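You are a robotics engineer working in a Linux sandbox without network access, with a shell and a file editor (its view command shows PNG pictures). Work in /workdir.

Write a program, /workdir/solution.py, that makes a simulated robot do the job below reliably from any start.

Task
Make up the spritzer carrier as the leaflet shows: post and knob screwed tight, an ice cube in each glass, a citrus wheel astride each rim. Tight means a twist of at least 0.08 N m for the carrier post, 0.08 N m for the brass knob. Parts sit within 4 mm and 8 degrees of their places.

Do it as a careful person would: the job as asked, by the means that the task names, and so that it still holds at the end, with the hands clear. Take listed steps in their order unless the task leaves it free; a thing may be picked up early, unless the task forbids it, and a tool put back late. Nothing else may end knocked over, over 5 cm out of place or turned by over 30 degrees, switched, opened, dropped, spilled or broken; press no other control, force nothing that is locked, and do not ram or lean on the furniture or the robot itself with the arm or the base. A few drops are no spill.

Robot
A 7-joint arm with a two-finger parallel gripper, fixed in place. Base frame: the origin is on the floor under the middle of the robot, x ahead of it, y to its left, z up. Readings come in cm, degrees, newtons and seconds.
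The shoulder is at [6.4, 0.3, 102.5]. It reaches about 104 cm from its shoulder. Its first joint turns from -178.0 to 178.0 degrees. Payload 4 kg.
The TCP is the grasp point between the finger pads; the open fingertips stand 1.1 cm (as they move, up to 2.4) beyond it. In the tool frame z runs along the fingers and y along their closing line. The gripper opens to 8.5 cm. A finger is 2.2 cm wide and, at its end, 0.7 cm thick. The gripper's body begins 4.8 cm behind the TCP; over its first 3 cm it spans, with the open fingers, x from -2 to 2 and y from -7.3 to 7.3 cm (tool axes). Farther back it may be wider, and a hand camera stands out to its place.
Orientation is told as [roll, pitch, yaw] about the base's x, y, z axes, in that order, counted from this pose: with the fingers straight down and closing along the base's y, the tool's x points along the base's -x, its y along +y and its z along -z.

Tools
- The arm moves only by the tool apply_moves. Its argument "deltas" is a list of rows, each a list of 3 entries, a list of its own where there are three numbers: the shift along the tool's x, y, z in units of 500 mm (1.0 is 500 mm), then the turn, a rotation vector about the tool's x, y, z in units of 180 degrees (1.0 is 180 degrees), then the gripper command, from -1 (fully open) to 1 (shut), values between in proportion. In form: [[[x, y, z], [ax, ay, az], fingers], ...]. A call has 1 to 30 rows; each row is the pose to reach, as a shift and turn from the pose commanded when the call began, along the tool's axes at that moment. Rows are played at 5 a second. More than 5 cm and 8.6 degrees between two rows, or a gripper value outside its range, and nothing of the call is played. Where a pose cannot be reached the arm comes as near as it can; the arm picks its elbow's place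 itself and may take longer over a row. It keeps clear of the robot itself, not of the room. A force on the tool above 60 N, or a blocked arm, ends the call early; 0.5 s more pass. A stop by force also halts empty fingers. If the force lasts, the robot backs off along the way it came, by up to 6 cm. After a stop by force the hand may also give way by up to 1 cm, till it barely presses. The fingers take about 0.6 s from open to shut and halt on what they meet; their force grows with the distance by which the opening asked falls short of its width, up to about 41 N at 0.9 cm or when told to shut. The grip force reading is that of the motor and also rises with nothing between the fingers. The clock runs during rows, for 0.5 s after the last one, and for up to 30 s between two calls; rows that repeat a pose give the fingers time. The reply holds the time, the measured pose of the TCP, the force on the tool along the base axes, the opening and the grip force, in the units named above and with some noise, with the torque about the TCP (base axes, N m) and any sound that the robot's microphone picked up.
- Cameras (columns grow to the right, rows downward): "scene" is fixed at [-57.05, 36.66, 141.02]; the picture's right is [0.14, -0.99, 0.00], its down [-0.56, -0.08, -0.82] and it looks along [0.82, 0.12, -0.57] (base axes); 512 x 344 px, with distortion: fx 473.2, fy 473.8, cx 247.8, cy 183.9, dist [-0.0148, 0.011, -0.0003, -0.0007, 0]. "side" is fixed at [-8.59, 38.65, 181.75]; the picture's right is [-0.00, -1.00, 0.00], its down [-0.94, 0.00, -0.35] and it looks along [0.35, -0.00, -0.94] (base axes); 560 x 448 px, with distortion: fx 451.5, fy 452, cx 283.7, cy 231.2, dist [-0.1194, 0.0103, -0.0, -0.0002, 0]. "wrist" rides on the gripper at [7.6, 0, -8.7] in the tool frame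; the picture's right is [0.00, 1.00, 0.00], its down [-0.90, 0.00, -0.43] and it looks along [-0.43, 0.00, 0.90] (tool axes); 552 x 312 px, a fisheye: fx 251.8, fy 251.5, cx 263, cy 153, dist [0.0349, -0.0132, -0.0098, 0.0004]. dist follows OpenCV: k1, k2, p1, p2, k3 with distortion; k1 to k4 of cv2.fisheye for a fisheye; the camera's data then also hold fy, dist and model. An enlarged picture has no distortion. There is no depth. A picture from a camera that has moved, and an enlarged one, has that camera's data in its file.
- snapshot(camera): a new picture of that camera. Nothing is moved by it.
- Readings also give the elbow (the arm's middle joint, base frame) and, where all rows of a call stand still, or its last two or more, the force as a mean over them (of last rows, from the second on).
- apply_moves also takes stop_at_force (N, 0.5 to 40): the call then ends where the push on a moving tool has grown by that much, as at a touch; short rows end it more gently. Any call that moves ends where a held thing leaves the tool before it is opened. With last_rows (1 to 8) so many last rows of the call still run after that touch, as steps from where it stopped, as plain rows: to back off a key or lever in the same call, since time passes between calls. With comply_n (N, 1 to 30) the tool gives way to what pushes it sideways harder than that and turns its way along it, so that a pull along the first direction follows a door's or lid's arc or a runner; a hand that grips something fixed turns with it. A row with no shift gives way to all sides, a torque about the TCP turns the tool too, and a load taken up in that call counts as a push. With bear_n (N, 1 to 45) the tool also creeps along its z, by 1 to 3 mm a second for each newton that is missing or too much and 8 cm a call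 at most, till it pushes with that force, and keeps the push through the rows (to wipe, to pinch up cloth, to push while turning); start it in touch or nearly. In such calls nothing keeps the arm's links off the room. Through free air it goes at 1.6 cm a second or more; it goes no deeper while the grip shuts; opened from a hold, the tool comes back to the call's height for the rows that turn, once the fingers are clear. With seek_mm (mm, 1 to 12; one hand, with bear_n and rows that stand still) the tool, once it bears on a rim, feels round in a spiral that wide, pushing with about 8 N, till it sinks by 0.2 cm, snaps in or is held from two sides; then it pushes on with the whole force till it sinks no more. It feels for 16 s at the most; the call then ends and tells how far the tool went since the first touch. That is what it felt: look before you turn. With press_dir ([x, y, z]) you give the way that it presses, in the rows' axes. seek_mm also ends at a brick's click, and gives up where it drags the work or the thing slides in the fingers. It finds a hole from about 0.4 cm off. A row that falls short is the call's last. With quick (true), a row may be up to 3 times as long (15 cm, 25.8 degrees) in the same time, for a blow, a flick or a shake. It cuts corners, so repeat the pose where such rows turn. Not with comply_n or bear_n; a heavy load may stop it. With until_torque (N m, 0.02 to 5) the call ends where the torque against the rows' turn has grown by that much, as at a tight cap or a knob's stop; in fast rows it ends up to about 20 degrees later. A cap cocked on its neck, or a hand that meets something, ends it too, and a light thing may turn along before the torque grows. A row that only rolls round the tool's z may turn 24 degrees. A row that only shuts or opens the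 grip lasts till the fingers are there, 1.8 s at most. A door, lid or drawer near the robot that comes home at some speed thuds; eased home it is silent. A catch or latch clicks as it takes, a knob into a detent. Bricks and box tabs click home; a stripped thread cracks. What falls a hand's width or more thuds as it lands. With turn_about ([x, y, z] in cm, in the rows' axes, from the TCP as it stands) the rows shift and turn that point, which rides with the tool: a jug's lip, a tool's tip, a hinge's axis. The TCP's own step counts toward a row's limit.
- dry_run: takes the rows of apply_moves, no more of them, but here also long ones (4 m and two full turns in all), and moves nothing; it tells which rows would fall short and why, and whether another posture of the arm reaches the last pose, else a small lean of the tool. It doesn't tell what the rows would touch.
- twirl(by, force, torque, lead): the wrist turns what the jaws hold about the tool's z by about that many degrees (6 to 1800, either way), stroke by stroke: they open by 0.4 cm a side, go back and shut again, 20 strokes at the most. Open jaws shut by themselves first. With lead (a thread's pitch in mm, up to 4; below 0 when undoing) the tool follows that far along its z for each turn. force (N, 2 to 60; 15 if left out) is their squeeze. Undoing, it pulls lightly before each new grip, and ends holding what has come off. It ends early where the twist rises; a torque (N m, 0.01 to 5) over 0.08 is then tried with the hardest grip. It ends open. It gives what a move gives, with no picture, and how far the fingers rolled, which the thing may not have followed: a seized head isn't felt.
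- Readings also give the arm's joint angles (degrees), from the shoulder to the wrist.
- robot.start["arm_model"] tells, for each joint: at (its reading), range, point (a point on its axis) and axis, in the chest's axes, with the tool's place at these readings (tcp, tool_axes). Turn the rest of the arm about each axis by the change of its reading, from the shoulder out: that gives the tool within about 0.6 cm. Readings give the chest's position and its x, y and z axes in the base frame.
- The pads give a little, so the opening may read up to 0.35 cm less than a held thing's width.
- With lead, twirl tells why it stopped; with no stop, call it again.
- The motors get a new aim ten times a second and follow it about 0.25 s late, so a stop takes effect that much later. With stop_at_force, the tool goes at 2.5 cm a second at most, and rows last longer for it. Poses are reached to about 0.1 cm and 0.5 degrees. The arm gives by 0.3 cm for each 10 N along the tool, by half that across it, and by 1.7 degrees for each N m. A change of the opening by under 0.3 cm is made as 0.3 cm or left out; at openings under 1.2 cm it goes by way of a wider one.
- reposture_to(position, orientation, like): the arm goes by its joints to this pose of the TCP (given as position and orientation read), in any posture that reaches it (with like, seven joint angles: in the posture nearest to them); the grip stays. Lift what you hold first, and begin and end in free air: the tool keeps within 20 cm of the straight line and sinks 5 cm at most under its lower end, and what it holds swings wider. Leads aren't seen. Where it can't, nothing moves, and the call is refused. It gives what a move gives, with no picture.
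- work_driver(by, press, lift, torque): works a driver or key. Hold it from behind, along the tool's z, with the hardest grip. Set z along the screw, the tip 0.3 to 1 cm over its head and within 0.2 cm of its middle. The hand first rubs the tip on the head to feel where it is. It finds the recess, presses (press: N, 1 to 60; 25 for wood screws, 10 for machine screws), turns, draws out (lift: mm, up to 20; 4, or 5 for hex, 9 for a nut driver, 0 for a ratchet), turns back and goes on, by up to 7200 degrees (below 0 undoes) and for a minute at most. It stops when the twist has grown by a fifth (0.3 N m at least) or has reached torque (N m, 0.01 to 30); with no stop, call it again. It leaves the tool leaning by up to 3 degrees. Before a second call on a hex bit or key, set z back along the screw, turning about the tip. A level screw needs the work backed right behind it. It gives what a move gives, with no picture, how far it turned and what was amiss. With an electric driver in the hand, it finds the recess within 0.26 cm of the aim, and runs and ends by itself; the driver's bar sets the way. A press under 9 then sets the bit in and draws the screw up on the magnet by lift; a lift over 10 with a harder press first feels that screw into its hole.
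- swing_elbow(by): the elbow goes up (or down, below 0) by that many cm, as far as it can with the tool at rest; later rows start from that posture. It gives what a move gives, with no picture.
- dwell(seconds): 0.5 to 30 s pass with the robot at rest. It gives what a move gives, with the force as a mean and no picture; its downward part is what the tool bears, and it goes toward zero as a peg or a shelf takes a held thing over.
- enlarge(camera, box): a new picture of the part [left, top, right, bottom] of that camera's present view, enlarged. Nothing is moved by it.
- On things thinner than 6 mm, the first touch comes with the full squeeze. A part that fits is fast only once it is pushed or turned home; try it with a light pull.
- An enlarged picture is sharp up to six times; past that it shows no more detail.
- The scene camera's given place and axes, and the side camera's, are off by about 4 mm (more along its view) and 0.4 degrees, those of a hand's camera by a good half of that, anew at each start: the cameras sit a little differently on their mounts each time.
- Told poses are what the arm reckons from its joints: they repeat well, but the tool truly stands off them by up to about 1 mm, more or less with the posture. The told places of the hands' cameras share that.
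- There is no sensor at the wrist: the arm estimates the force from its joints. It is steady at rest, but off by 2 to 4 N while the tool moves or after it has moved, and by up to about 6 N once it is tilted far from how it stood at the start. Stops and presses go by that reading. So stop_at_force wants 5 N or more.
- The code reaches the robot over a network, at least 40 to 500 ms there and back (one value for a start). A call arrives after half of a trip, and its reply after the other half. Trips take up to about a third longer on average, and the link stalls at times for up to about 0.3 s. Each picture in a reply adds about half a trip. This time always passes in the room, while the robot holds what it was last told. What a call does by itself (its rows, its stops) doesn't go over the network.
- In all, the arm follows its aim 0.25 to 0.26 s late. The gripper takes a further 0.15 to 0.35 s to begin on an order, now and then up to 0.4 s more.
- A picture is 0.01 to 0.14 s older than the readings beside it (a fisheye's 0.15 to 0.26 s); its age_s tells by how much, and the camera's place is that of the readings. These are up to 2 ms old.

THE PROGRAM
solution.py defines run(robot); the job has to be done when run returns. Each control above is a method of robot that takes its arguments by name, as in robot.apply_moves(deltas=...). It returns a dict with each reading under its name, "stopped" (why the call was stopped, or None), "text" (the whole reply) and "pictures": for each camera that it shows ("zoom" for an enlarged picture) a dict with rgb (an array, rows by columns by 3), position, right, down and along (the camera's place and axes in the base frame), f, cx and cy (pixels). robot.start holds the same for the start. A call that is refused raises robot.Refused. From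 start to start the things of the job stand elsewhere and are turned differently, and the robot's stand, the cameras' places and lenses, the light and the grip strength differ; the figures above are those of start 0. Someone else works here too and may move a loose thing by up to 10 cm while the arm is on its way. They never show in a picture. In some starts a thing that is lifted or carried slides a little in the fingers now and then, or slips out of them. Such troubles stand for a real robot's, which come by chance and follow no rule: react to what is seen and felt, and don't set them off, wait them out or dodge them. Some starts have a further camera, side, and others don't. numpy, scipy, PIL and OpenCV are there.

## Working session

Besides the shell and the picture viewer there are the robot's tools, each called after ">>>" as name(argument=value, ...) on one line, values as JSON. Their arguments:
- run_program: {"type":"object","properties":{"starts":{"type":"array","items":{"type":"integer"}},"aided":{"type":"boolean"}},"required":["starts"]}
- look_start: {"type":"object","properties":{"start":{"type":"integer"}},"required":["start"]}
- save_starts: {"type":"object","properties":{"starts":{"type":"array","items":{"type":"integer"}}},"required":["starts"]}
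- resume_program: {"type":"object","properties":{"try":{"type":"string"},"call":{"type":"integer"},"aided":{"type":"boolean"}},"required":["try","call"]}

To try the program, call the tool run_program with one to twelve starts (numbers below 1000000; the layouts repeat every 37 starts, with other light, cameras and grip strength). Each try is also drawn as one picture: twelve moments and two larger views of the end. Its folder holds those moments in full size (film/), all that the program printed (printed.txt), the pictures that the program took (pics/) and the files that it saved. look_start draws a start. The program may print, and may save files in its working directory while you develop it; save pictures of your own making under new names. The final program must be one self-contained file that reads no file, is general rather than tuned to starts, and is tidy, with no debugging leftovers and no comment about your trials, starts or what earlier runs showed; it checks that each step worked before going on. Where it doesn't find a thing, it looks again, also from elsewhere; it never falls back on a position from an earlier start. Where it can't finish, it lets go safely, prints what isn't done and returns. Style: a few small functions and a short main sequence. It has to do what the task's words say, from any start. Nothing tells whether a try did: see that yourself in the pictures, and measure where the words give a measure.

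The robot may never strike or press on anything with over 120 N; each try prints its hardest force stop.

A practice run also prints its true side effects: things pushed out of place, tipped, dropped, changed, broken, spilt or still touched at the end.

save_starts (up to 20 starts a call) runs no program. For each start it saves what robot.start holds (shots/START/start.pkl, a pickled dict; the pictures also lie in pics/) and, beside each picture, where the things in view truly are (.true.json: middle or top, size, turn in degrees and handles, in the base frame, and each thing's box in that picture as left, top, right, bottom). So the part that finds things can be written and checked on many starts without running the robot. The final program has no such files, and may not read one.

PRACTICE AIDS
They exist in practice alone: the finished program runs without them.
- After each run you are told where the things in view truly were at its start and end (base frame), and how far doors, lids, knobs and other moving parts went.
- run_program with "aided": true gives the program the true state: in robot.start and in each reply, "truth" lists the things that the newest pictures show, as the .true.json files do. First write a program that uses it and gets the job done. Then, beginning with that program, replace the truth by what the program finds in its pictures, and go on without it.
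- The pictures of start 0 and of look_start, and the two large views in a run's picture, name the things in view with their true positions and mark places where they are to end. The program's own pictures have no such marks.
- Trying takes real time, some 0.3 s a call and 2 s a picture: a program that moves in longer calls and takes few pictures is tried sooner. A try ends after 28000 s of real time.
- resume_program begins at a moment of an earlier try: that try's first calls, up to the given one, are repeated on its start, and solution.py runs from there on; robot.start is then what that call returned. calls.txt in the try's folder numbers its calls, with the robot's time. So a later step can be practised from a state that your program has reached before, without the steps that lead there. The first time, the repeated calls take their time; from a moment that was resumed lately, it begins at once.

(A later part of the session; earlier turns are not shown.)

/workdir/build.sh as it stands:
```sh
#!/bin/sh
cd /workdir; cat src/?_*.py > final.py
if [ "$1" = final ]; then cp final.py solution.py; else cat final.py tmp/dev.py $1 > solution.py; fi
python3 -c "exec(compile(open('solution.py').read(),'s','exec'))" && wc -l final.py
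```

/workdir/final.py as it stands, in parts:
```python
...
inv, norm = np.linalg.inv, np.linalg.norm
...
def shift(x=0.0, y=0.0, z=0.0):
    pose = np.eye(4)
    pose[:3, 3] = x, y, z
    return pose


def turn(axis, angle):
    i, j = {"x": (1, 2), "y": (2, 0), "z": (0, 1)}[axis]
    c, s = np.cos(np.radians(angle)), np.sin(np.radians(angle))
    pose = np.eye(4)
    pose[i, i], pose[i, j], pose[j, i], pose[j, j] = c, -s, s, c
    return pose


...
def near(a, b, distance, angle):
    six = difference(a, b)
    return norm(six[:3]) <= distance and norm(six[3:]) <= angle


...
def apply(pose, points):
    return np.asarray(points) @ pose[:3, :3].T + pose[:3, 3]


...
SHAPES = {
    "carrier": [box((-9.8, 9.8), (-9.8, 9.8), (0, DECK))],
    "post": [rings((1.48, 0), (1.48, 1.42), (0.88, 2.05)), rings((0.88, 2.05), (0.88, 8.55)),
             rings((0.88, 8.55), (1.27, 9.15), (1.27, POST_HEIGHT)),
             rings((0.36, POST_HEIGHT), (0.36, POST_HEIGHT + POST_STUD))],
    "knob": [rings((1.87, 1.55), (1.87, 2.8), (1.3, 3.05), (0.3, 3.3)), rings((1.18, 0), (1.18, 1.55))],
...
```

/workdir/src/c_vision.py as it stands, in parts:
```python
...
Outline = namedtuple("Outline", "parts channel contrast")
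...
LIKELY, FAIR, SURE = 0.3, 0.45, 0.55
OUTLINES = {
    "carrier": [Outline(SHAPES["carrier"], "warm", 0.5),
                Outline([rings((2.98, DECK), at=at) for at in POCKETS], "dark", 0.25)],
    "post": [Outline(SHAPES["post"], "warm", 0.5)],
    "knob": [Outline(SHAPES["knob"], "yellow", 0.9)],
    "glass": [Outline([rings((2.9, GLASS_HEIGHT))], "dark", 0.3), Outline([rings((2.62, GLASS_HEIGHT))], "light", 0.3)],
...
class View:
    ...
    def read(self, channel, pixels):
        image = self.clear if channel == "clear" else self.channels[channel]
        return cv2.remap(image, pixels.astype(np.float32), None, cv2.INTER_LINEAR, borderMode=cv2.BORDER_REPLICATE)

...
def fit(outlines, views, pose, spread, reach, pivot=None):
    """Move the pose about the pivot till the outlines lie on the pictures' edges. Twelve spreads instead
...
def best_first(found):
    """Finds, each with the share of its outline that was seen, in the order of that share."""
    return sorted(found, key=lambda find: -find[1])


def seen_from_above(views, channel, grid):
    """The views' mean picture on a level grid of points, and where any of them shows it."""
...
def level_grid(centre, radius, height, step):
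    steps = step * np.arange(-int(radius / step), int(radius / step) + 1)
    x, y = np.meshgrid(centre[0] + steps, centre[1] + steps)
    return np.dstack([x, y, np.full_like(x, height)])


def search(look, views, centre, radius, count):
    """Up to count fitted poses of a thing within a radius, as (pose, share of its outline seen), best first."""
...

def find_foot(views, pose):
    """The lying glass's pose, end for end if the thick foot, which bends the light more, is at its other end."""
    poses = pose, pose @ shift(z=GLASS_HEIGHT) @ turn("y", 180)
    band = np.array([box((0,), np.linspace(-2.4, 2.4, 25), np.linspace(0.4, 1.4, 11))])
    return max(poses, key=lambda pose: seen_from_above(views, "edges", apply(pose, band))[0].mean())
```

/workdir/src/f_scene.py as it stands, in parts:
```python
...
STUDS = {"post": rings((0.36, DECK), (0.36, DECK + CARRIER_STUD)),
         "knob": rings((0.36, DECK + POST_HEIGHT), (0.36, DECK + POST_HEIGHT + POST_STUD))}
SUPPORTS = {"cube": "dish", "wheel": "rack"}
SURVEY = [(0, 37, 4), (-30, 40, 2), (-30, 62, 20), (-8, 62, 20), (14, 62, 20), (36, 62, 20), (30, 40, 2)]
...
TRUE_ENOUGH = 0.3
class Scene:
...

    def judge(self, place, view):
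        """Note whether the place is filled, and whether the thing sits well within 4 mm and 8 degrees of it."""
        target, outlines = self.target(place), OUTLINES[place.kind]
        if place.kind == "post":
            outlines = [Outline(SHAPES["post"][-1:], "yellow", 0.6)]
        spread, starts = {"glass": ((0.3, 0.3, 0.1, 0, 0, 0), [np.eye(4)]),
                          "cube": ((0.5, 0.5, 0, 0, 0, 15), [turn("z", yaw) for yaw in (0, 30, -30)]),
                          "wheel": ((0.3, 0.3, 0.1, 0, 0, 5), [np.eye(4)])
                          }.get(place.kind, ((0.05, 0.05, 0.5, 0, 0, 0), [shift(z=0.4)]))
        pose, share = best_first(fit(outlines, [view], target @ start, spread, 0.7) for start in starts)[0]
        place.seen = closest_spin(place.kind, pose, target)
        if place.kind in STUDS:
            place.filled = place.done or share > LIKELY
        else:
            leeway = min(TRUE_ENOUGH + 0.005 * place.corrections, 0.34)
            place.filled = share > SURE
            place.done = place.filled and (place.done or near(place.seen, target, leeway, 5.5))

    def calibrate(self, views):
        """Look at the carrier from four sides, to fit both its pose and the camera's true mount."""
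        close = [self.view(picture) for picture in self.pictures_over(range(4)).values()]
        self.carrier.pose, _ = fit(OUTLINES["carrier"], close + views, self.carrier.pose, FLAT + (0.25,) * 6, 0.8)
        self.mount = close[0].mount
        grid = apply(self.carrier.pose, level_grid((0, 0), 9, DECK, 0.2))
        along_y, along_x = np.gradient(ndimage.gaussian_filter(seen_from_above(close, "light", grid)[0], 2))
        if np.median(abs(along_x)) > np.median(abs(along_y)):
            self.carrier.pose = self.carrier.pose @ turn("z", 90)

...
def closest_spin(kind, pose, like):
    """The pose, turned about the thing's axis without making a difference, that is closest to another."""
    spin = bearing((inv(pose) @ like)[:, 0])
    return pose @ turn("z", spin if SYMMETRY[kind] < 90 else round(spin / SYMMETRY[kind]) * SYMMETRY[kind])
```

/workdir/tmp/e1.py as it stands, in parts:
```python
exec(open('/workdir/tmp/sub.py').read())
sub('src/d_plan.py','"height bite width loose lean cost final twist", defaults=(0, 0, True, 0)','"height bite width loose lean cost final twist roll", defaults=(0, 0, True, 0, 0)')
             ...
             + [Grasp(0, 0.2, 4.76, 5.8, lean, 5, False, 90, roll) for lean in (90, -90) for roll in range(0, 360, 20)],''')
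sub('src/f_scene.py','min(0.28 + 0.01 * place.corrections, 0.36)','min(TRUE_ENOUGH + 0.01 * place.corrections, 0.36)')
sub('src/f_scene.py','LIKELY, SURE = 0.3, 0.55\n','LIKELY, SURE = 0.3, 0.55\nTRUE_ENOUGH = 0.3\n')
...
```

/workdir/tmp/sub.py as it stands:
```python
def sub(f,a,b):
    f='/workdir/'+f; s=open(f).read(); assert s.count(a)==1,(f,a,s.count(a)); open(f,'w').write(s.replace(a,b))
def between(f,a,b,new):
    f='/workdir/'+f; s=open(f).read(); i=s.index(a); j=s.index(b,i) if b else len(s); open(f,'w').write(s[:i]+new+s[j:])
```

```bash
cd /workdir; cat > tmp/ed.py <<'E'
exec(open('tmp/sub.py').read())
sub('src/c_vision.py','''def find_foot(views, pose):''','''def find_ice(view, floor):
    """The middle of the bluish patch over a glass's floor, as a shift from that floor's middle, or None."""
    grid = level_grid((0, 0), 2.4, 1.4, 0.1)
    patch = (seen_from_above([view], "cool", apply(floor, grid))[0] > 0.02) & (norm(grid[..., :2], axis=2) < 2.4)
    return shift(*grid[patch].mean(axis=0)[:2]) if patch.mean() > 0.12 else None


def find_foot(views, pose):''')
between('src/f_scene.py','    def judge(self','    def calibrate(','''    def judge(self, place, view):
        """Note whether the place is filled, and whether the thing sits well within 4 mm and 8 degrees of it."""
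        target, outlines = self.target(place), OUTLINES[place.kind]
        if place.kind == "post":
            outlines = [Outline(SHAPES["post"][-1:], "yellow", 0.6)]
        starts = [shift(z=0.4 * (place.kind in STUDS))]
        if place.kind == "cube":
            ice = find_ice(view, target)
            starts = [] if ice is None else [ice @ turn("z", yaw) for yaw in (0, 30, -30)]
        fits = [fit(outlines, [view], target @ start, PLAY_IN_PLACE[place.kind], 0.7) for start in starts]
        pose, share = best_first(fits + [(target, 0.0)])[0]
        place.seen = closest_spin(place.kind, pose, target)
        if place.kind in STUDS:
            place.filled = place.done or share > LIKELY
        else:
            leeway = min(TRUE_ENOUGH + 0.005 * place.corrections, 0.34)
            place.filled = bool(fits) if place.kind == "cube" else share > SURE
            place.done = place.filled and (place.done or share > SURE and near(place.seen, target, leeway, 5.5))

''')
sub('src/f_scene.py','''SUPPORTS = {''','''PLAY_IN_PLACE = {"post": (0.05, 0.05, 0.5, 0, 0, 0), "knob": (0.05, 0.05, 0.5, 0, 0, 0),
                 "glass": (0.3, 0.3, 0.1, 0, 0, 0), "cube": (0.5, 0.5, 0, 0, 0, 15), "wheel": (0.3, 0.3, 0.1, 0, 0, 5)}
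SUPPORTS = {''')
E
cat tmp/sub.py; python3 tmp/ed.py; ./build.sh; sed -n '/def judge/,/def calibrate/p' src/f_scene.py
cat > tmp/t6.py <<'E'
import glob,re,numpy as np
first=[]
for f in sorted(glob.glob('runs/0[67]*/log.txt')):
    L=open(f).read().split('\n'); seq=[]; cur=None; act='put'
    for l in L:
        if '==== ' in l:
            if cur and len(cur)>2: seq.append(cur)
            cur=None
            if 'cube' in l: cur=[l.split('cube')[1].split('|')[0].strip(' (')[:11]]; act='P'
        if cur is None: continue
        if l.strip()=='shake_ice': act='S'
        if l.strip()=='turn_ice': act='T'
        if 'Looking again' in l: act=''; 
        m=re.search(r'judge cube (\w+) (\w+) .*off \[(.*)\]',l)
        if m and act:
            o=np.array(m[3].split(),float); cur.append('%s(%.2f,%.2f,%.0f)'%(act,o[0],o[1],o[5])); 
            if act=='P': first.append((np.hypot(*o[:2]),abs(o[5]),np.hypot(*(np.array(cur[0].split()[:2],float)-[6.4,0]))))
            act=''
    if cur and len(cur)>2: seq.append(cur)
    for s in seq:
        if any(x[0]=='S' for x in s): print(f[5:-8],' '.join(s))
first=np.array(first)
for lo,hi in ((0,45),(45,55),(55,62),(62,68),(68,100)):
    s=first[(first[:,2]>=lo)&(first[:,2]<hi)]
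    if len(s): print(lo,hi,len(s),'off>.3: %.2f  off>.4 %.2f yaw>5.5: %.2f'%((s[:,0]>.3).mean(),(s[:,0]>.4).mean(),(s[:,1]>5.5).mean()))
E
python3 tmp/t6.py
```

```text
def sub(f,a,b):
    f='/workdir/'+f; s=open(f).read(); assert s.count(a)==1,(f,a,s.count(a)); open(f,'w').write(s.replace(a,b))
def between(f,a,b,new):
    f='/workdir/'+f; s=open(f).read(); i=s.index(a); j=s.index(b,i) if b else len(s); open(f,'w').write(s[:i]+new+s[j:])
1510 final.py
    def judge(self, place, view):
        """Note whether the place is filled, and whether the thing sits well within 4 mm and 8 degrees of it."""
        target, outlines = self.target(place), OUTLINES[place.kind]
        if place.kind == "post":
            outlines = [Outline(SHAPES["post"][-1:], "yellow", 0.6)]
        starts = [shift(z=0.4 * (place.kind in STUDS))]
        if place.kind == "cube":
            ice = find_ice(view, target)
            starts = [] if ice is None else [ice @ turn("z", yaw) for yaw in (0, 30, -30)]
        fits = [fit(outlines, [view], target @ start, PLAY_IN_PLACE[place.kind], 0.7) for start in starts]
        pose, share = best_first(fits + [(target, 0.0)])[0]
        place.seen = closest_spin(place.kind, pose, target)
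        if place.kind in STUDS:
            place.filled = place.done or share > LIKELY
        else:
            leeway = min(TRUE_ENOUGH + 0.005 * place.corrections, 0.34)
            place.filled = bool(fits) if place.kind == "cube" else share > SURE
            place.done = place.filled and (place.done or share > SURE and near(place.seen, target, leeway, 5.5))

    def calibrate(self, views):
061_start139 51.14 40.39 P(0.59,-0.32,-16) S(0.49,-0.15,-16) S(0.28,-0.05,-16) T(0.30,-0.01,-1)
061_start139 35.90 40.20 P(0.16,-0.32,-2) S(-0.05,0.21,-2)
061_start142 37.87 45.04 P(0.42,-0.36,16) S(0.31,-0.28,16) S(-0.04,-0.04,16) T(0.00,-0.02,0)
061_start143 41.95 42.62 P(-0.19,0.51,7) S(0.26,-0.65,7) S(0.18,-0.33,7) S(-0.14,0.08,7) T(-0.19,0.13,-0)
061_start143 32.94 36.69 P(-0.00,-0.56,1) S(-0.00,-0.39,0) S(0.05,0.78,-0) S(-0.01,0.41,-0) S(-0.05,0.06,-0)
061_start146 45.88 53.37 P(-0.36,0.27,1) S(-0.21,0.09,1)
069_start113 43.10 28.68 P(0.01,-0.31,-0) S(-0.13,-0.17,-0)
069_start145 46.53 48.99 P(0.28,-0.54,-2) S(0.05,-0.00,-2)
069_start145 52.09 39.79 P(0.34,0.24,3) S(0.26,0.27,4) S(-0.06,-0.01,4)
069_start145 37.30 43.45 P(0.78,-0.05,3) S(-0.70,0.09,-0) S(-0.31,-0.07,1) S(-0.16,-0.03,1)
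069_start92 29.00 36.27 P(-0.69,0.20,-0) S(-0.11,0.02,-0)
069_start92 36.46 28.49 P(-0.16,-0.42,-0) S(-0.05,-0.34,-0) S(0.09,0.18,-1)
069_start92 21.21 28.81 P(-0.59,0.03,8) S(0.58,-0.00,8) S(0.23,-0.07,8) T(0.25,-0.10,0)
070_start149 43.69 62.53 P(-0.13,0.60,0) S(0.20,-0.46,0) S(-0.26,0.62,2) S(-0.20,0.48,1) S(-0.18,0.46,1) S(0.16,-0.59,2) S(-0.15,0.67,2)
070_start149 43.75 62.56 S(-0.17,0.57,3) S(-0.07,0.49,2)
070_start149 43.73 62.54 S(-0.10,0.35,2) S(0.07,-0.14,2)
070_start149 35.21 55.90 P(-0.62,-0.01,-0) S(-0.03,-0.11,-1)
070_start152 48.36 43.53 P(-0.26,0.39,-20) S(0.08,-0.06,-22) T(0.15,-0.05,-0)
070_start152 50.96 33.10 P(-0.42,-0.18,7) S(0.40,0.19,8) S(0.34,0.13,8) S(0.31,0.05,8) S(0.22,0.05,7) T(0.21,0.03,0)
070_start153 48.52 29.02 P(-0.19,-0.43,27) S(-0.10,-0.14,26) T(-0.16,-0.03,0)
070_start153 38.75 24.43 P(0.18,-0.67,-2) S(-0.11,0.25,-2)
070_start154 35.52 42.47 P(-0.65,0.06,2) S(-0.25,-0.08,2)
070_start156 35.01 39.05 P(-0.39,0.01,-18) S(-0.13,-0.04,-18) T(-0.15,-0.11,-0)
070_start157 42.52 30.52 P(-0.48,0.11,-2) S(-0.17,0.01,-2)
070_start158 43.13 38.33 P(-0.18,-0.58,-27) S(-0.08,-0.04,-25) T(-0.11,-0.03,-1)
070_start158 49.81 29.80 P(0.08,-0.39,19) S(-0.00,0.10,18) T(0.10,0.11,0)
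070_start159 45.27 44.96 P(-0.36,0.52,-3) S(-0.19,0.57,-7) S(0.16,-0.56,-7) S(0.18,-0.57,-7) S(0.08,-0.09,-7) T(0.08,-0.10,-0)
071_start160 34.79 41.74 P(0.68,-0.13,-2) S(-0.60,0.09,-2) S(-0.33,-0.04,-3) S(-0.14,-0.06,-3)
071_start161 38.93 40.94 P(-0.04,-0.50,-1) S(0.18,0.64,-12)
071_start162 50.66 38.49 P(0.28,-0.37,-27) S(0.27,-0.13,-27) T(0.25,-0.10,-1)
071_start164 48.05 27.39 P(-0.13,-0.47,-2) S(0.07,0.66,-4) S(0.07,0.54,-4) S(0.03,0.02,-4)
071_start164 37.88 23.85 P(0.07,0.46,-34) S(0.01,-0.57,-33) S(0.00,-0.42,-34) S(-0.03,0.55,-33) S(-0.02,0.45,-33) S(0.11,0.19,-30) T(-0.00,0.15,-1)
071_start166 21.38 28.85 P(0.00,-0.62,6) S(0.01,0.77,5) S(-0.03,-0.53,5) S(-0.00,-0.56,5) S(0.02,-0.32,5)
071_start166 28.83 21.08 P(-0.01,0.75,3) S(0.04,0.16,2)
071_start167 46.13 48.42 P(0.53,0.09,1) S(-0.41,-0.16,2) S(0.62,0.31,2) S(-0.06,-0.05,2)
071_start168 50.30 49.77 P(-0.22,0.47,-6) S(-0.23,0.52,-5) S(0.01,0.10,-7) T(-0.01,0.09,0)
071_start168 57.53 41.78 P(-0.50,-0.46,-35) S(0.08,-0.04,-35) T(0.11,0.08,1)
071_start168 42.27 42.56 P(0.15,-0.66,-1) S(-0.08,0.61,-2) S(-0.04,0.05,-1)
071_start168 49.45 34.56 P(0.39,-0.20,-4) S(-0.64,0.11,-4) S(-0.06,0.06,-5)
071_start169 39.03 53.24 P(-0.25,0.27,0) S(0.37,-0.38,0) S(0.21,-0.31,-0) S(0.12,-0.01,-0)
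071_start169 35.39 38.46 P(-0.63,-0.24,-4) S(-0.03,0.07,-4)
071_start170 51.31 47.75 P(-0.47,0.06,-5) S(-0.34,0.10,-5) S(-0.16,-0.00,-5)
0 45 28 off>.3: 0.29  off>.4 0.25 yaw>5.5: 0.14
45 55 55 off>.3: 0.33  off>.4 0.22 yaw>5.5: 0.20
55 62 33 off>.3: 0.27  off>.4 0.27 yaw>5.5: 0.21
62 68 15 off>.3: 0.60  off>.4 0.53 yaw>5.5: 0.20
68 100 2 off>.3: 0.50  off>.4 0.50 yaw>5.5: 0.00
```

>>> run_program(starts=[161,171,172,173,174,175,176,177,178,179,180,181])

```text
start 161: the program ran to its end; ended at 1115 s after 373 calls; force stops 0; side effects: none; picture: runs/072_start161/film.png
truly, at the start (base frame, cm): spritzer carrier middle [31.9, 43.7, 76.0], turned 118.0 degrees; spritzer glass middle [12.8, 53.1, 78.2], turned 94.0 degrees; berry ice cube middle [41.7, 21.7, 75.9], turned -48.0 degrees; lime wheel middle [51.9, 34.8, 76.9], turned 55.0 degrees; spritzer glass middle [2.2, 69.8, 78.2], turned -161.0 degrees; berry ice cube middle [46.2, 17.7, 75.9], turned -44.0 degrees; lemon wheel middle [56.2, 31.9, 76.9], turned 55.0 degrees; spritzer glass middle [41.1, 59.8, 78.2], turned 90.0 degrees; berry ice cube middle [45.7, 26.1, 75.9], turned -40.0 degrees; lime wheel middle [60.5, 28.9, 76.9], turned 55.0 degrees; spritzer glass middle [33.0, 70.4, 78.2], turned 31.0 degrees; berry ice cube middle [50.2, 22.1, 75.9], turned -36.0 degrees; lemon wheel middle [64.8, 25.9, 76.9], turned 55.0 degrees; carrier post middle [52.3, 49.2, 75.4], turned 53.0 degrees; brass knob middle [24.1, 84.2, 75.6], turned -46.0 degrees; ice dish middle [45.9, 21.9, 74.6], turned -42.0 degrees
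truly, at the end (base frame, cm): spritzer carrier middle [31.9, 43.6, 76.0], turned 115.0 degrees; spritzer glass middle [34.5, 50.7, 79.4], turned 120.0 degrees; berry ice cube middle [29.4, 36.4, 77.5], turned -155.0 degrees; lime wheel middle [41.7, 40.1, 83.0], turned -20.0 degrees; spritzer glass middle [24.8, 46.2, 79.4], turned -136.0 degrees; berry ice cube middle [34.4, 50.7, 77.5], turned 25.0 degrees; lemon wheel middle [35.3, 53.3, 83.0], turned 70.0 degrees; spritzer glass middle [39.0, 41.0, 79.4], turned 145.0 degrees; berry ice cube middle [24.8, 46.2, 77.5], turned -65.0 degrees; lime wheel middle [22.2, 47.1, 83.0], turned 161.0 degrees; spritzer glass middle [29.4, 36.4, 79.4], turned 27.0 degrees; berry ice cube middle [39.1, 41.0, 77.5], turned 115.0 degrees; lemon wheel middle [28.5, 33.8, 83.0], turned 70.0 degrees; carrier post middle [31.9, 43.6, 83.6], turned -64.0 degrees; brass knob middle [31.9, 43.6, 91.0], turned -14.0 degrees
14 done 548 s  ['post:line_up the thing has slipped from the fingers'] c 0.10/2 c 0.04/-0 c 0.03/0 c 0.17/0 w 0.04/0 w 0.04/-0 w 0.05/0 w 0.11/-0

start 171: the program ran to its end; ended at 916 s after 326 calls; force stops 0; side effects: none; picture: runs/072_start171/film.png
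truly, at the start (base frame, cm): spritzer carrier middle [46.4, 46.4, 76.0], turned 135.0 degrees; spritzer glass middle [21.8, 38.4, 78.2], turned 64.0 degrees; berry ice cube middle [48.1, 22.5, 75.9], turned -54.0 degrees; lime wheel middle [60.7, 31.4, 76.9], turned 56.0 degrees; spritzer glass middle [15.9, 44.7, 78.2], turned 52.0 degrees; berry ice cube middle [52.2, 18.0, 75.9], turned -50.0 degrees; lemon wheel middle [65.0, 28.4, 76.9], turned 56.0 degrees; spritzer glass middle [33.9, 32.3, 78.2], turned -168.0 degrees; berry ice cube middle [52.6, 26.5, 75.9], turned -46.0 degrees; lime wheel middle [69.3, 25.5, 76.9], turned 56.0 degrees; spritzer glass middle [40.6, 72.8, 78.2], turned -28.0 degrees; berry ice cube middle [56.6, 22.1, 75.9], turned -42.0 degrees; lemon wheel middle [73.6, 22.6, 76.9], turned 56.0 degrees; carrier post middle [27.8, 57.1, 75.4], turned -154.0 degrees; brass knob middle [23.2, 64.3, 75.6], turned -70.0 degrees; ice dish middle [52.4, 22.3, 74.6], turned -48.0 degrees
truly, at the end (base frame, cm): spritzer carrier middle [46.4, 46.4, 76.0], turned 134.0 degrees; spritzer glass middle [54.0, 46.4, 79.4], turned -42.0 degrees; berry ice cube middle [38.9, 46.6, 77.5], turned 44.0 degrees; lime wheel middle [56.8, 46.3, 83.0], turned -1.0 degrees; spritzer glass middle [38.8, 46.6, 79.4], turned -169.0 degrees; berry ice cube middle [54.1, 46.2, 77.5], turned 136.0 degrees; lemon wheel middle [46.5, 56.7, 83.0], turned 89.0 degrees; spritzer glass middle [46.6, 54.1, 79.4], turned -124.0 degrees; berry ice cube middle [46.3, 38.8, 77.5], turned -45.0 degrees; lime wheel middle [36.1, 46.4, 83.0], turned 179.0 degrees; spritzer glass middle [46.3, 38.8, 79.4], turned 76.0 degrees; berry ice cube middle [46.6, 54.1, 77.5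], turned -47.0 degrees; lemon wheel middle [46.3, 36.1, 83.0], turned -91.0 degrees; carrier post middle [46.4, 46.4, 83.6], turned 145.0 degrees; brass knob middle [46.4, 46.4, 91.0], turned 57.0 degrees; leaflet middle [69.2, 56.8, 87.3], turned -43.0 degrees
14 done 446 s  ['shake_ice', 'turn_ice'] c 0.05/-0 c 0.03/1 c 0.12/2 c 0.10/-1 w 0.15/-0 w 0.03/0 w 0.01/0 w 0.13/0

start 172: the program ran to its end; ended at 1196 s after 443 calls; force stops 0; side effects: none; picture: runs/072_start172/film.png
truly, at the start (base frame, cm): spritzer carrier middle [41.2, 47.6, 76.0], turned 104.0 degrees; spritzer glass middle [8.7, 62.0, 78.2], turned 116.0 degrees; berry ice cube middle [46.3, 19.7, 75.9], turned -33.0 degrees; lime wheel middle [60.4, 36.0, 76.9], turned 49.0 degrees; spritzer glass middle [30.2, 31.8, 78.2], turned 140.0 degrees; berry ice cube middle [51.7, 17.0, 75.9], turned -29.0 degrees; lemon wheel middle [64.3, 32.6, 76.9], turned 49.0 degrees; spritzer glass middle [18.5, 57.9, 78.2], turned -171.0 degrees; berry ice cube middle [49.0, 25.0, 75.9], turned -25.0 degrees; lime wheel middle [68.2, 29.2, 76.9], turned 49.0 degrees; spritzer glass middle [19.8, 76.0, 78.2], turned 71.0 degrees; berry ice cube middle [54.4, 22.3, 75.9], turned -21.0 degrees; lemon wheel middle [72.2, 25.8, 76.9], turned 49.0 degrees; carrier post middle [26.3, 69.8, 75.4], turned 36.0 degrees; brass knob middle [12.0, 48.1, 75.6], turned -136.0 degrees; ice dish middle [50.4, 21.0, 74.6], turned -27.0 degrees
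truly, at the end (base frame, cm): spritzer carrier middle [41.2, 47.5, 76.0], turned 104.0 degrees; spritzer glass middle [34.7, 51.5, 79.4], turned 130.0 degrees; berry ice cube middle [37.2, 40.8, 77.5], turned 14.0 degrees; lime wheel middle [50.0, 42.1, 83.0], turned -31.0 degrees; spritzer glass middle [45.1, 54.0, 79.4], turned 68.0 degrees; berry ice cube middle [47.8, 43.6, 77.5], turned -169.0 degrees; lemon wheel middle [46.5, 56.4, 83.0], turned 59.0 degrees; spritzer glass middle [47.7, 43.6, 79.4], turned -65.0 degrees; berry ice cube middle [34.6, 51.4, 77.5], turned -167.0 degrees; lime wheel middle [32.3, 52.8, 83.0], turned 149.0 degrees; spritzer glass middle [37.2, 41.1, 79.4], turned 10.0 degrees; berry ice cube middle [45.1, 54.1, 77.5], turned 14.0 degrees; lemon wheel middle [35.9, 38.7, 83.0], turned 59.0 degrees; carrier post middle [41.2, 47.5, 83.6], turned 170.0 degrees; brass knob middle [41.2, 47.5, 91.0], turned -4.0 degrees; leaflet middle [56.2, 69.2, 87.3], turned -42.0 degrees
14 done 602 s  ['post:sight the post is no longer where it was', 'shake_ice', 'shake_ice', 'shake_ice', 'shake_ice', 'shake_ice'] c 0.10/-1 c 0.15/0 c 0.04/-2 c 0.05/0 w 0.03/-0 w 0.08/0 w 0.07/0 w 0.05/0

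start 173: the program ran to its end; ended at 928 s after 338 calls; force stops 0; side effects: none; picture: runs/072_start173/film.png
truly, at the start (base frame, cm): spritzer carrier middle [47.6, 36.4, 76.0], turned -45.0 degrees; spritzer glass middle [23.1, 51.5, 78.2], turned 135.0 degrees; berry ice cube middle [58.7, 14.1, 75.9], turned -41.0 degrees; lime wheel middle [68.1, 35.1, 76.9], turned 27.0 degrees; spritzer glass middle [13.0, 59.5, 78.2], turned -130.0 degrees; berry ice cube middle [63.6, 10.7, 75.9], turned -37.0 degrees; lemon wheel middle [70.5, 30.4, 76.9], turned 27.0 degrees; spritzer glass middle [38.1, 61.8, 78.2], turned 43.0 degrees; berry ice cube middle [62.1, 19.0, 75.9], turned -33.0 degrees; lime wheel middle [72.9, 25.8, 76.9], turned 27.0 degrees; spritzer glass middle [35.5, 74.7, 78.2], turned -122.0 degrees; berry ice cube middle [67.0, 15.6, 75.9], turned -29.0 degrees; lemon wheel middle [75.3, 21.2, 76.9], turned 27.0 degrees; carrier post middle [58.9, 46.7, 75.4], turned 124.0 degrees; brass knob middle [39.9, 53.1, 75.6], turned -166.0 degrees; ice dish middle [62.9, 14.9, 74.6], turned -35.0 degrees
truly, at the end (base frame, cm): spritzer carrier middle [47.4, 36.4, 76.0], turned -50.0 degrees; spritzer glass middle [48.2, 44.0, 79.4], turned 175.0 degrees; berry ice cube middle [39.9, 37.1, 77.5], turned -52.0 degrees; lime wheel middle [57.7, 35.4, 83.0], turned -5.0 degrees; spritzer glass middle [55.1, 35.8, 79.4], turned 0.0 degrees; berry ice cube middle [54.8, 35.7, 77.5], turned 134.0 degrees; lemon wheel middle [48.5, 46.7, 83.0], turned 85.0 degrees; spritzer glass middle [40.0, 37.1, 79.4], turned 51.0 degrees; berry ice cube middle [46.8, 28.8, 77.5], turned 40.0 degrees; lime wheel middle [37.2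, 37.3, 83.0], turned 175.0 degrees; spritzer glass middle [46.9, 28.8, 79.4], turned -55.0 degrees; berry ice cube middle [48.3, 44.0, 77.5], turned 39.0 degrees; lemon wheel middle [46.5, 26.1, 83.0], turned -95.0 degrees; carrier post middle [47.4, 36.4, 83.6], turned 140.0 degrees; brass knob middle [47.4, 36.4, 91.0], turned -125.0 degrees; leaflet middle [64.3, 61.1, 87.3], turned -45.0 degrees
14 done 442 s  ['shake_ice', 'shake_ice'] c 0.17/-1 c 0.11/1 c 0.31/5 c 0.12/-1 w 0.16/0 w 0.04/0 w 0.13/-0 w 0.07/1

start 174: the program ran to its end; ended at 1315 s after 459 calls; force stops 0; side effects: none; picture: runs/072_start174/film.png
truly, at the start (base frame, cm): spritzer carrier middle [40.2, 47.3, 76.0], turned 129.0 degrees; spritzer glass middle [38.4, 25.1, 78.2], turned -146.0 degrees; berry ice cube middle [42.9, 13.4, 75.9], turned -36.0 degrees; lime wheel middle [52.6, 29.5, 76.9], turned 40.0 degrees; spritzer glass middle [18.0, 34.6, 78.2], turned -95.0 degrees; berry ice cube middle [48.1, 10.4, 75.9], turned -32.0 degrees; lemon wheel middle [56.0, 25.5, 76.9], turned 40.0 degrees; spritzer glass middle [5.4, 50.8, 78.2], turned 31.0 degrees; berry ice cube middle [45.9, 18.6, 75.9], turned -28.0 degrees; lime wheel middle [59.3, 21.6, 76.9], turned 40.0 degrees; spritzer glass middle [14.5, 56.9, 78.2], turned 28.0 degrees; berry ice cube middle [51.1, 15.7, 75.9], turned -24.0 degrees; lemon wheel middle [62.7, 17.6, 76.9], turned 40.0 degrees; carrier post middle [27.3, 38.8, 75.4], turned 152.0 degrees; brass knob middle [28.8, 79.2, 75.6], turned -99.0 degrees
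truly, at the end (base frame, cm): spritzer carrier middle [40.3, 47.3, 76.0], turned 129.0 degrees; spritzer glass middle [32.7, 48.2, 79.4], turned -17.0 degrees; berry ice cube middle [39.5, 39.7, 77.5], turned 40.0 degrees; lime wheel middle [50.6, 46.2, 83.0], turned -6.0 degrees; spritzer glass middle [39.6, 39.7, 79.4], turned -56.0 degrees; berry ice cube middle [41.2, 54.8, 77.5], turned 37.0 degrees; lemon wheel middle [39.3, 37.0, 83.0], turned -96.0 degrees; spritzer glass middle [41.1, 54.8, 79.4], turned 160.0 degrees; berry ice cube middle [32.7, 48.1, 77.5], turned 39.0 degrees; lime wheel middle [30.0, 48.4, 83.0], turned 174.0 degrees; spritzer glass middle [47.9, 46.5, 79.4], turned 158.0 degrees; berry ice cube middle [48.2, 46.4, 77.5], turned 130.0 degrees; lemon wheel middle [41.3, 57.6, 83.0], turned 84.0 degrees; carrier post middle [40.3, 47.3, 83.6], turned 1.0 degrees; brass knob middle [40.3, 47.3, 91.0], turned 52.0 degrees; leaflet middle [56.1, 63.4, 87.3], turned -45.0 degrees
14 done 607 s  ['post:close_on the post is not in the fingers', 'knob:set_aside the thing has slipped from the fingers', 'knob:fill the thing has slipped from the fingers'] c 0.06/1 c 0.04/1 c 0.27/1 c 0.17/-2 w 0.05/-0 w 0.03/0 w 0.02/0 w 0.08/0

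start 175: the program ran to its end; ended at 1063 s after 372 calls; force stops 0; side effects: none; picture: runs/072_start175/film.png
truly, at the start (base frame, cm): spritzer carrier middle [37.0, 30.1, 76.0], turned 46.0 degrees; spritzer glass middle [21.8, 48.5, 78.2], turned -140.0 degrees; berry ice cube middle [50.6, 15.3, 75.9], turned -42.0 degrees; lime wheel middle [63.3, 29.2, 76.9], turned 58.0 degrees; spritzer glass middle [27.1, 64.9, 78.2], turned 23.0 degrees; berry ice cube middle [55.4, 11.8, 75.9], turned -38.0 degrees; lemon wheel middle [67.7, 26.4, 76.9], turned 58.0 degrees; spritzer glass middle [50.1, 42.1, 78.2], turned 178.0 degrees; berry ice cube middle [54.1, 20.2, 75.9], turned -34.0 degrees; lime wheel middle [72.1, 23.7, 76.9], turned 58.0 degrees; spritzer glass middle [28.0, 80.0, 78.2], turned 90.0 degrees; berry ice cube middle [59.0, 16.6, 75.9], turned -30.0 degrees; lemon wheel middle [76.5, 20.9, 76.9], turned 58.0 degrees; carrier post middle [35.7, 51.4, 75.4], turned -54.0 degrees; brass knob middle [45.1, 54.5, 75.6], turned -141.0 degrees; ice dish middle [54.8, 16.0, 74.6], turned -36.0 degrees
truly, at the end (base frame, cm): spritzer carrier middle [36.9, 30.1, 76.0], turned 41.0 degrees; spritzer glass middle [37.5, 37.8, 79.4], turned 171.0 degrees; berry ice cube middle [29.3, 30.7, 77.5], turned 41.0 degrees; lime wheel middle [37.5, 40.5, 83.0], turned 87.0 degrees; spritzer glass middle [29.4, 30.6, 79.4], turned -50.0 degrees; berry ice cube middle [44.4, 29.7, 77.5], turned -49.0 degrees; lemon wheel middle [47.2, 29.5, 83.0], turned -4.0 degrees; spritzer glass middle [44.4, 29.6, 79.4], turned -51.0 degrees; berry ice cube middle [36.5, 22.5, 77.5], turned 41.0 degrees; lime wheel middle [36.3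, 19.9, 83.0], turned -94.0 degrees; spritzer glass middle [36.4, 22.5, 79.4], turned 146.0 degrees; berry ice cube middle [37.3, 37.8, 77.5], turned -49.0 degrees; lemon wheel middle [26.7, 30.8, 83.0], turned -4.0 degrees; carrier post middle [36.9, 30.1, 83.6], turned 117.0 degrees; brass knob middle [36.9, 30.1, 91.0], turned 178.0 degrees; ice dish middle [54.8, 16.0, 74.6], turned -36.0 degrees
14 done 494 s  ['knob:close_on the knob is not in the fingers', 'shake_ice', 'turn_ice'] c 0.19/-0 c 0.07/0 c 0.04/-0 c 0.20/0 w 0.05/1 w 0.06/1 w 0.14/0 w 0.11/-0

start 176: the program ran to its end; ended at 1303 s after 467 calls; force stops 0; side effects: none; picture: runs/072_start176/film.png
truly, at the start (base frame, cm): spritzer carrier middle [43.7, 40.2, 76.0], turned -44.0 degrees; spritzer glass middle [36.3, 58.4, 78.2], turned 50.0 degrees; berry ice cube middle [47.7, 14.6, 75.9], turned -50.0 degrees; lime wheel middle [62.0, 26.4, 76.9], turned 50.0 degrees; spritzer glass middle [12.2, 57.6, 78.2], turned -34.0 degrees; berry ice cube middle [52.0, 10.4, 75.9], turned -46.0 degrees; lemon wheel middle [66.0, 23.0, 76.9], turned 50.0 degrees; spritzer glass middle [32.7, 29.0, 78.2], turned 6.0 degrees; berry ice cube middle [51.9, 18.9, 75.9], turned -42.0 degrees; lime wheel middle [69.9, 19.7, 76.9], turned 50.0 degrees; spritzer glass middle [26.1, 65.2, 78.2], turned 111.0 degrees; berry ice cube middle [56.2, 14.7, 75.9], turned -38.0 degrees; lemon wheel middle [73.9, 16.3, 76.9], turned 50.0 degrees; carrier post middle [27.2, 43.5, 75.4], turned 45.0 degrees; brass knob middle [24.0, 55.3, 75.6], turned 77.0 degrees; ice dish middle [52.0, 14.6, 74.6], turned -44.0 degrees
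truly, at the end (base frame, cm): spritzer carrier middle [43.6, 40.3, 76.0], turned -44.0 degrees; spritzer glass middle [36.0, 40.3, 79.4], turned 102.0 degrees; berry ice cube middle [43.7, 32.6, 77.5], turned 45.0 degrees; lime wheel middle [54.0, 40.4, 83.0], turned 0.0 degrees; spritzer glass middle [43.6, 48.0, 79.4], turned -79.0 degrees; berry ice cube middle [50.9, 40.5, 77.5], turned -40.0 degrees; lemon wheel middle [43.4, 50.6, 83.0], turned 90.0 degrees; spritzer glass middle [51.2, 40.4, 79.4], turned -38.0 degrees; berry ice cube middle [36.0, 40.2, 77.5], turned 45.0 degrees; lime wheel middle [33.4, 40.2, 83.0], turned -179.0 degrees; spritzer glass middle [43.7, 32.8, 79.4], turned -144.0 degrees; berry ice cube middle [43.8, 47.9, 77.5], turned -135.0 degrees; lemon wheel middle [43.7, 30.0, 83.0], turned -89.0 degrees; carrier post middle [43.6, 40.3, 83.6], turned 145.0 degrees; brass knob middle [43.6, 40.3, 91.0], turned 173.0 degrees; leaflet middle [63.5, 59.9, 87.3], turned -38.0 degrees
14 done 656 s  ['shake_ice', 'shake_ice', 'shake_ice', 'shake_ice', 'shake_ice', 'shake_ice', 'shake_ice', 'shake_ice', 'turn_ice'] c 0.02/-0 c 0.04/-1 c 0.36/5 c 0.23/-1 w 0.11/-0 w 0.09/-0 w 0.02/-0 w 0.11/-1

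start 177: the program ran to its end; ended at 919 s after 329 calls; force stops 0; side effects: none; picture: runs/072_start177/film.png
truly, at the start (base frame, cm): spritzer carrier middle [32.8, 42.3, 76.0], turned -40.0 degrees; spritzer glass middle [16.5, 54.2, 78.2], turned -123.0 degrees; berry ice cube middle [44.1, 13.9, 75.9], turned -50.0 degrees; lime wheel middle [54.9, 25.5, 76.9], turned 62.0 degrees; spritzer glass middle [11.9, 45.1, 78.2], turned -34.0 degrees; berry ice cube middle [48.4, 9.7, 75.9], turned -46.0 degrees; lemon wheel middle [59.5, 23.1, 76.9], turned 62.0 degrees; spritzer glass middle [36.6, 23.2, 78.2], turned 33.0 degrees; berry ice cube middle [48.2, 18.2, 75.9], turned -42.0 degrees; lime wheel middle [64.1, 20.7, 76.9], turned 62.0 degrees; spritzer glass middle [16.6, 35.6, 78.2], turned 45.0 degrees; berry ice cube middle [52.5, 14.1, 75.9], turned -38.0 degrees; lemon wheel middle [68.7, 18.2, 76.9], turned 62.0 degrees; carrier post middle [33.2, 68.2, 75.4], turned 31.0 degrees; brass knob middle [3.4, 58.1, 75.6], turned 12.0 degrees
truly, at the end (base frame, cm): spritzer carrier middle [32.8, 42.3, 76.0], turned -43.0 degrees; spritzer glass middle [40.5, 42.6, 79.4], turned -166.0 degrees; berry ice cube middle [33.2, 34.5, 77.5], turned -42.0 degrees; lime wheel middle [43.2, 42.7, 83.0], turned 2.0 degrees; spritzer glass middle [32.6, 49.8, 79.4], turned -152.0 degrees; berry ice cube middle [25.1, 42.1, 77.5], turned -134.0 degrees; lemon wheel middle [32.4, 52.6, 83.0], turned 92.0 degrees; spritzer glass middle [25.3, 41.9, 79.4], turned 170.0 degrees; berry ice cube middle [40.6, 42.5, 77.5], turned -131.0 degrees; lime wheel middle [22.5, 41.9, 83.0], turned -177.0 degrees; spritzer glass middle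 [33.1, 34.7, 79.4], turned 2.0 degrees; berry ice cube middle [32.5, 49.9, 77.5], turned 45.0 degrees; lemon wheel middle [33.3, 31.9, 83.0], turned -88.0 degrees; carrier post middle [32.8, 42.3, 83.6], turned 126.0 degrees; brass knob middle [32.8, 42.3, 91.0], turned 150.0 degrees; leaflet middle [65.3, 51.9, 87.3], turned -49.0 degrees
14 done 467 s  ['shake_ice'] c 0.21/-1 c 0.14/0 c 0.14/2 c 0.02/-2 w 0.02/0 w 0.02/-0 w 0.05/-0 w 0.08/0

start 178: the program ran to its end; ended at 1981 s after 836 calls; force stops 0; side effects: none; picture: runs/072_start178/film.png
truly, at the start (base frame, cm): spritzer carrier middle [44.6, 54.1, 76.0], turned 42.0 degrees; spritzer glass middle [33.0, 38.9, 78.2], turned -84.0 degrees; berry ice cube middle [48.5, 27.0, 75.9], turned -75.0 degrees; lime wheel middle [60.8, 41.5, 76.9], turned 36.0 degrees; spritzer glass middle [23.5, 81.5, 78.2], turned -178.0 degrees; berry ice cube middle [50.6, 21.4, 75.9], turned -71.0 degrees; lemon wheel middle [63.8, 37.3, 76.9], turned 36.0 degrees; spritzer glass middle [28.2, 69.0, 78.2], turned -177.0 degrees; berry ice cube middle [54.0, 29.1, 75.9], turned -67.0 degrees; lime wheel middle [66.9, 33.1, 76.9], turned 36.0 degrees; spritzer glass middle [18.0, 66.1, 78.2], turned 53.0 degrees; berry ice cube middle [56.2, 23.5, 75.9], turned -63.0 degrees; lemon wheel middle [69.9, 28.9, 76.9], turned 36.0 degrees; carrier post middle [35.7, 75.1, 75.4], turned 137.0 degrees; brass knob middle [24.0, 47.2, 75.6], turned -166.0 degrees
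truly, at the end (base frame, cm): spritzer carrier middle [44.8, 54.0, 76.0], turned 39.0 degrees; spritzer glass middle [45.7, 61.6, 79.4], turned -44.0 degrees; berry ice cube middle [37.2, 54.8, 77.5], turned -50.0 degrees; lime wheel middle [45.9, 64.3, 83.0], turned 84.0 degrees; spritzer glass middle [44.0, 46.5, 79.4], turned -149.0 degrees; berry ice cube middle [44.0, 46.4, 77.5], turned 35.0 degrees; lemon wheel middle [55.1, 52.9, 83.0], turned -6.0 degrees; spritzer glass middle [52.4, 53.2, 79.4], turned -82.0 degrees; berry ice cube middle [52.4, 53.2, 77.5], turned 40.0 degrees; lime wheel middle [43.7, 43.7, 83.0], turned 84.0 degrees; spritzer glass middle [37.3, 54.8, 79.4], turned -13.0 degrees; berry ice cube middle [45.5, 61.8, 77.5], turned -50.0 degrees; lemon wheel middle [34.6, 55.1, 83.0], turned 174.0 degrees; carrier post middle [44.8, 54.0, 83.6], turned -128.0 degrees; brass knob middle [44.8, 54.0, 91.0], turned -37.0 degrees; leaflet middle [60.7, 72.0, 87.3], turned -45.0 degrees
14 done 954 s  ['make_room', 'knob:close_on the knob is not in the fingers', 'shake_ice', 'shake_ice', 'cube:shake_ice the glass is out of reach', 'shake_ice', 'shake_ice', 'cube:track_carrier the carrier is no longer where it w', 'cube:line_up the thing has slipped from the fingers', 'shake_ice', 'shake_ice', 'shake_ice', 'shake_ice', 'shake_ice', 'shake_ice', 'shake_ice', 'cube:fill the cube does not sit true', 'shake_ice', 'shake_ice', 'shake_ice', 'shake_ice', 'turn_ice', 'shake_ice', 'shake_ice', 'shake_ice', 'turn_ice'] c 0.17/-0 c 0.07/2 c 0.07/-0 c 0.05/2 w 0.06/0 w 0.15/-1 w 0.03/0 w 0.03/0

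start 179: the program ran to its end; ended at 898 s after 317 calls; force stops 0; side effects: none; picture: runs/072_start179/film.png
truly, at the start (base frame, cm): spritzer carrier middle [35.8, 37.7, 76.0], turned -54.0 degrees; spritzer glass middle [9.8, 47.2, 78.2], turned 100.0 degrees; berry ice cube middle [44.0, 15.7, 75.9], turned -52.0 degrees; lime wheel middle [56.7, 32.3, 76.9], turned 25.0 degrees; spritzer glass middle [23.1, 59.6, 78.2], turned 126.0 degrees; berry ice cube middle [48.2, 11.4, 75.9], turned -48.0 degrees; lemon wheel middle [58.8, 27.6, 76.9], turned 25.0 degrees; spritzer glass middle [2.4, 60.4, 78.2], turned -157.0 degrees; berry ice cube middle [48.3, 19.9, 75.9], turned -44.0 degrees; lime wheel middle [61.0, 22.9, 76.9], turned 25.0 degrees; spritzer glass middle [21.5, 48.1, 78.2], turned 42.0 degrees; berry ice cube middle [52.5, 15.5, 75.9], turned -40.0 degrees; lemon wheel middle [63.2, 18.2, 76.9], turned 25.0 degrees; carrier post middle [17.0, 74.0, 75.4], turned -52.0 degrees; brass knob middle [14.4, 32.4, 75.6], turned -101.0 degrees; ice dish middle [48.2, 15.6, 74.6], turned -46.0 degrees
truly, at the end (base frame, cm): spritzer carrier middle [35.8, 37.7, 76.0], turned -55.0 degrees; spritzer glass middle [43.4, 36.4, 79.4], turned 135.0 degrees; berry ice cube middle [34.4, 30.3, 77.5], turned 37.0 degrees; lime wheel middle [25.6, 39.5, 83.0], turned 170.0 degrees; spritzer glass middle [34.6, 30.1, 79.4], turned 72.0 degrees; berry ice cube middle [37.2, 45.2, 77.5], turned -144.0 degrees; lemon wheel middle [37.6, 47.9, 83.0], turned 80.0 degrees; spritzer glass middle [28.3, 38.9, 79.4], turned -123.0 degrees; berry ice cube middle [28.1, 38.9, 77.5], turned 40.0 degrees; lime wheel middle [46.0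, 35.9, 83.0], turned -10.0 degrees; spritzer glass middle [37.1, 45.3, 79.4], turned 152.0 degrees; berry ice cube middle [43.4, 36.4, 77.5], turned -143.0 degrees; lemon wheel middle [34.1, 27.5, 83.0], turned -100.0 degrees; carrier post middle [35.8, 37.7, 83.6], turned -84.0 degrees; brass knob middle [35.8, 37.7, 91.0], turned 31.0 degrees; leaflet middle [55.7, 57.0, 87.3], turned -45.0 degrees
14 done 439 s  ['shake_ice'] c 0.25/5 c 0.12/1 c 0.09/3 c 0.08/1 w 0.04/-0 w 0.03/1 w 0.05/0 w 0.06/0

start 180: the program ran to its end; ended at 957 s after 337 calls; force stops 0; side effects: none; picture: runs/072_start180/film.png
truly, at the start (base frame, cm): spritzer carrier middle [34.5, 44.2, 76.0], turned -57.0 degrees; spritzer glass middle [25.4, 23.3, 78.2], turned 107.0 degrees; berry ice cube middle [36.6, 15.5, 75.9], turned -56.0 degrees; lime wheel middle [51.0, 33.4, 76.9], turned 44.0 degrees; spritzer glass middle [-2.5, 54.1, 78.2], turned -27.0 degrees; berry ice cube middle [40.4, 10.9, 75.9], turned -52.0 degrees; lemon wheel middle [54.6, 29.7, 76.9], turned 44.0 degrees; spritzer glass middle [5.0, 41.2, 78.2], turned 155.0 degrees; berry ice cube middle [41.2, 19.4, 75.9], turned -48.0 degrees; lime wheel middle [58.3, 25.9, 76.9], turned 44.0 degrees; spritzer glass middle [9.8, 61.9, 78.2], turned -12.0 degrees; berry ice cube middle [45.0, 14.8, 75.9], turned -44.0 degrees; lemon wheel middle [61.9, 22.2, 76.9], turned 44.0 degrees; carrier post middle [12.4, 77.0, 75.4], turned -65.0 degrees; brass knob middle [14.3, 33.5, 75.6], turned -146.0 degrees; ice dish middle [40.8, 15.1, 74.6], turned -50.0 degrees
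truly, at the end (base frame, cm): spritzer carrier middle [34.4, 44.2, 76.0], turned -67.0 degrees; spritzer glass middle [31.6, 37.1, 79.4], turned 40.0 degrees; berry ice cube middle [31.6, 37.1, 77.5], turned -69.0 degrees; lime wheel middle [44.0, 40.4, 83.0], turned -22.0 degrees; spritzer glass middle [37.1, 51.3, 79.4], turned 87.0 degrees; berry ice cube middle [27.2, 47.0, 77.5], turned -158.0 degrees; lemon wheel middle [38.0, 53.9, 83.0], turned 69.0 degrees; spritzer glass middle [41.5, 41.3, 79.4], turned 88.0 degrees; berry ice cube middle [41.6, 41.4, 77.5], turned -68.0 degrees; lime wheel middle [24.8, 48.1, 83.0], turned 159.0 degrees; spritzer glass middle [27.2, 47.0, 79.4], turned 12.0 degrees; berry ice cube middle [37.2, 51.4, 77.5], turned -161.0 degrees; lemon wheel middle [30.5, 34.7, 83.0], turned 69.0 degrees; carrier post middle [34.4, 44.2, 83.6], turned 133.0 degrees; brass knob middle [34.4, 44.2, 91.0], turned -18.0 degrees; leaflet middle [50.1, 61.4, 87.3], turned -45.0 degrees
14 done 459 s  ['shake_ice', 'shake_ice'] c 0.16/-0 c 0.02/-3 c 0.09/-1 c 0.08/-5 w 0.06/-0 w 0.11/0 w 0.02/-0 w 0.11/-0

start 181: the program ran to its end; ended at 886 s after 295 calls; force stops 0; side effects: none; picture: runs/072_start181/film.png
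truly, at the start (base frame, cm): spritzer carrier middle [36.6, 37.5, 76.0], turned -142.0 degrees; spritzer glass middle [7.1, 52.5, 78.2], turned -70.0 degrees; berry ice cube middle [41.3, 15.8, 75.9], turned -49.0 degrees; lime wheel middle [55.7, 32.8, 76.9], turned 38.0 degrees; spritzer glass middle [24.1, 61.8, 78.2], turned -88.0 degrees; berry ice cube middle [45.7, 11.7, 75.9], turned -45.0 degrees; lemon wheel middle [58.9, 28.7, 76.9], turned 38.0 degrees; spritzer glass middle [31.3, 79.3, 78.2], turned -7.0 degrees; berry ice cube middle [45.4, 20.2, 75.9], turned -41.0 degrees; lime wheel middle [62.1, 24.6, 76.9], turned 38.0 degrees; spritzer glass middle [10.5, 67.7, 78.2], turned 9.0 degrees; berry ice cube middle [49.8, 16.1, 75.9], turned -37.0 degrees; lemon wheel middle [65.3, 20.5, 76.9], turned 38.0 degrees; carrier post middle [27.7, 51.2, 75.4], turned -116.0 degrees; brass knob middle [15.7, 41.4, 75.6], turned -9.0 degrees; ice dish middle [45.6, 16.0, 74.6], turned -43.0 degrees
truly, at the end (base frame, cm): spritzer carrier middle [36.6, 37.6, 76.0], turned -143.0 degrees; spritzer glass middle [37.7, 45.1, 79.4], turned -33.0 degrees; berry ice cube middle [35.6, 30.1, 77.5], turned 37.0 degrees; lime wheel middle [38.0, 47.8, 83.0], turned 82.0 degrees; spritzer glass middle [44.2, 36.5, 79.4], turned -50.0 degrees; berry ice cube middle [37.7, 45.1, 77.5], turned -53.0 degrees; lemon wheel middle [46.9, 36.2, 83.0], turned -8.0 degrees; spritzer glass middle [35.7, 30.1, 79.4], turned 30.0 degrees; berry ice cube middle [29.2, 38.6, 77.5], turned -54.0 degrees; lime wheel middle [35.3, 27.3, 83.0], turned -97.0 degrees; spritzer glass middle [29.2, 38.6, 79.4], turned -74.0 degrees; berry ice cube middle [44.3, 36.5, 77.5], turned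 128.0 degrees; lemon wheel middle [26.4, 38.9, 83.0], turned 172.0 degrees; carrier post middle [36.6, 37.6, 83.6], turned -43.0 degrees; brass knob middle [36.6, 37.6, 91.0], turned 122.0 degrees; leaflet middle [59.0, 60.7, 87.3], turned -46.0 degrees
14 done 421 s  [] c 0.03/-0 c 0.09/-1 c 0.06/-0 c 0.02/1 w 0.06/0 w 0.07/0 w 0.06/1 w 0.04/0
```

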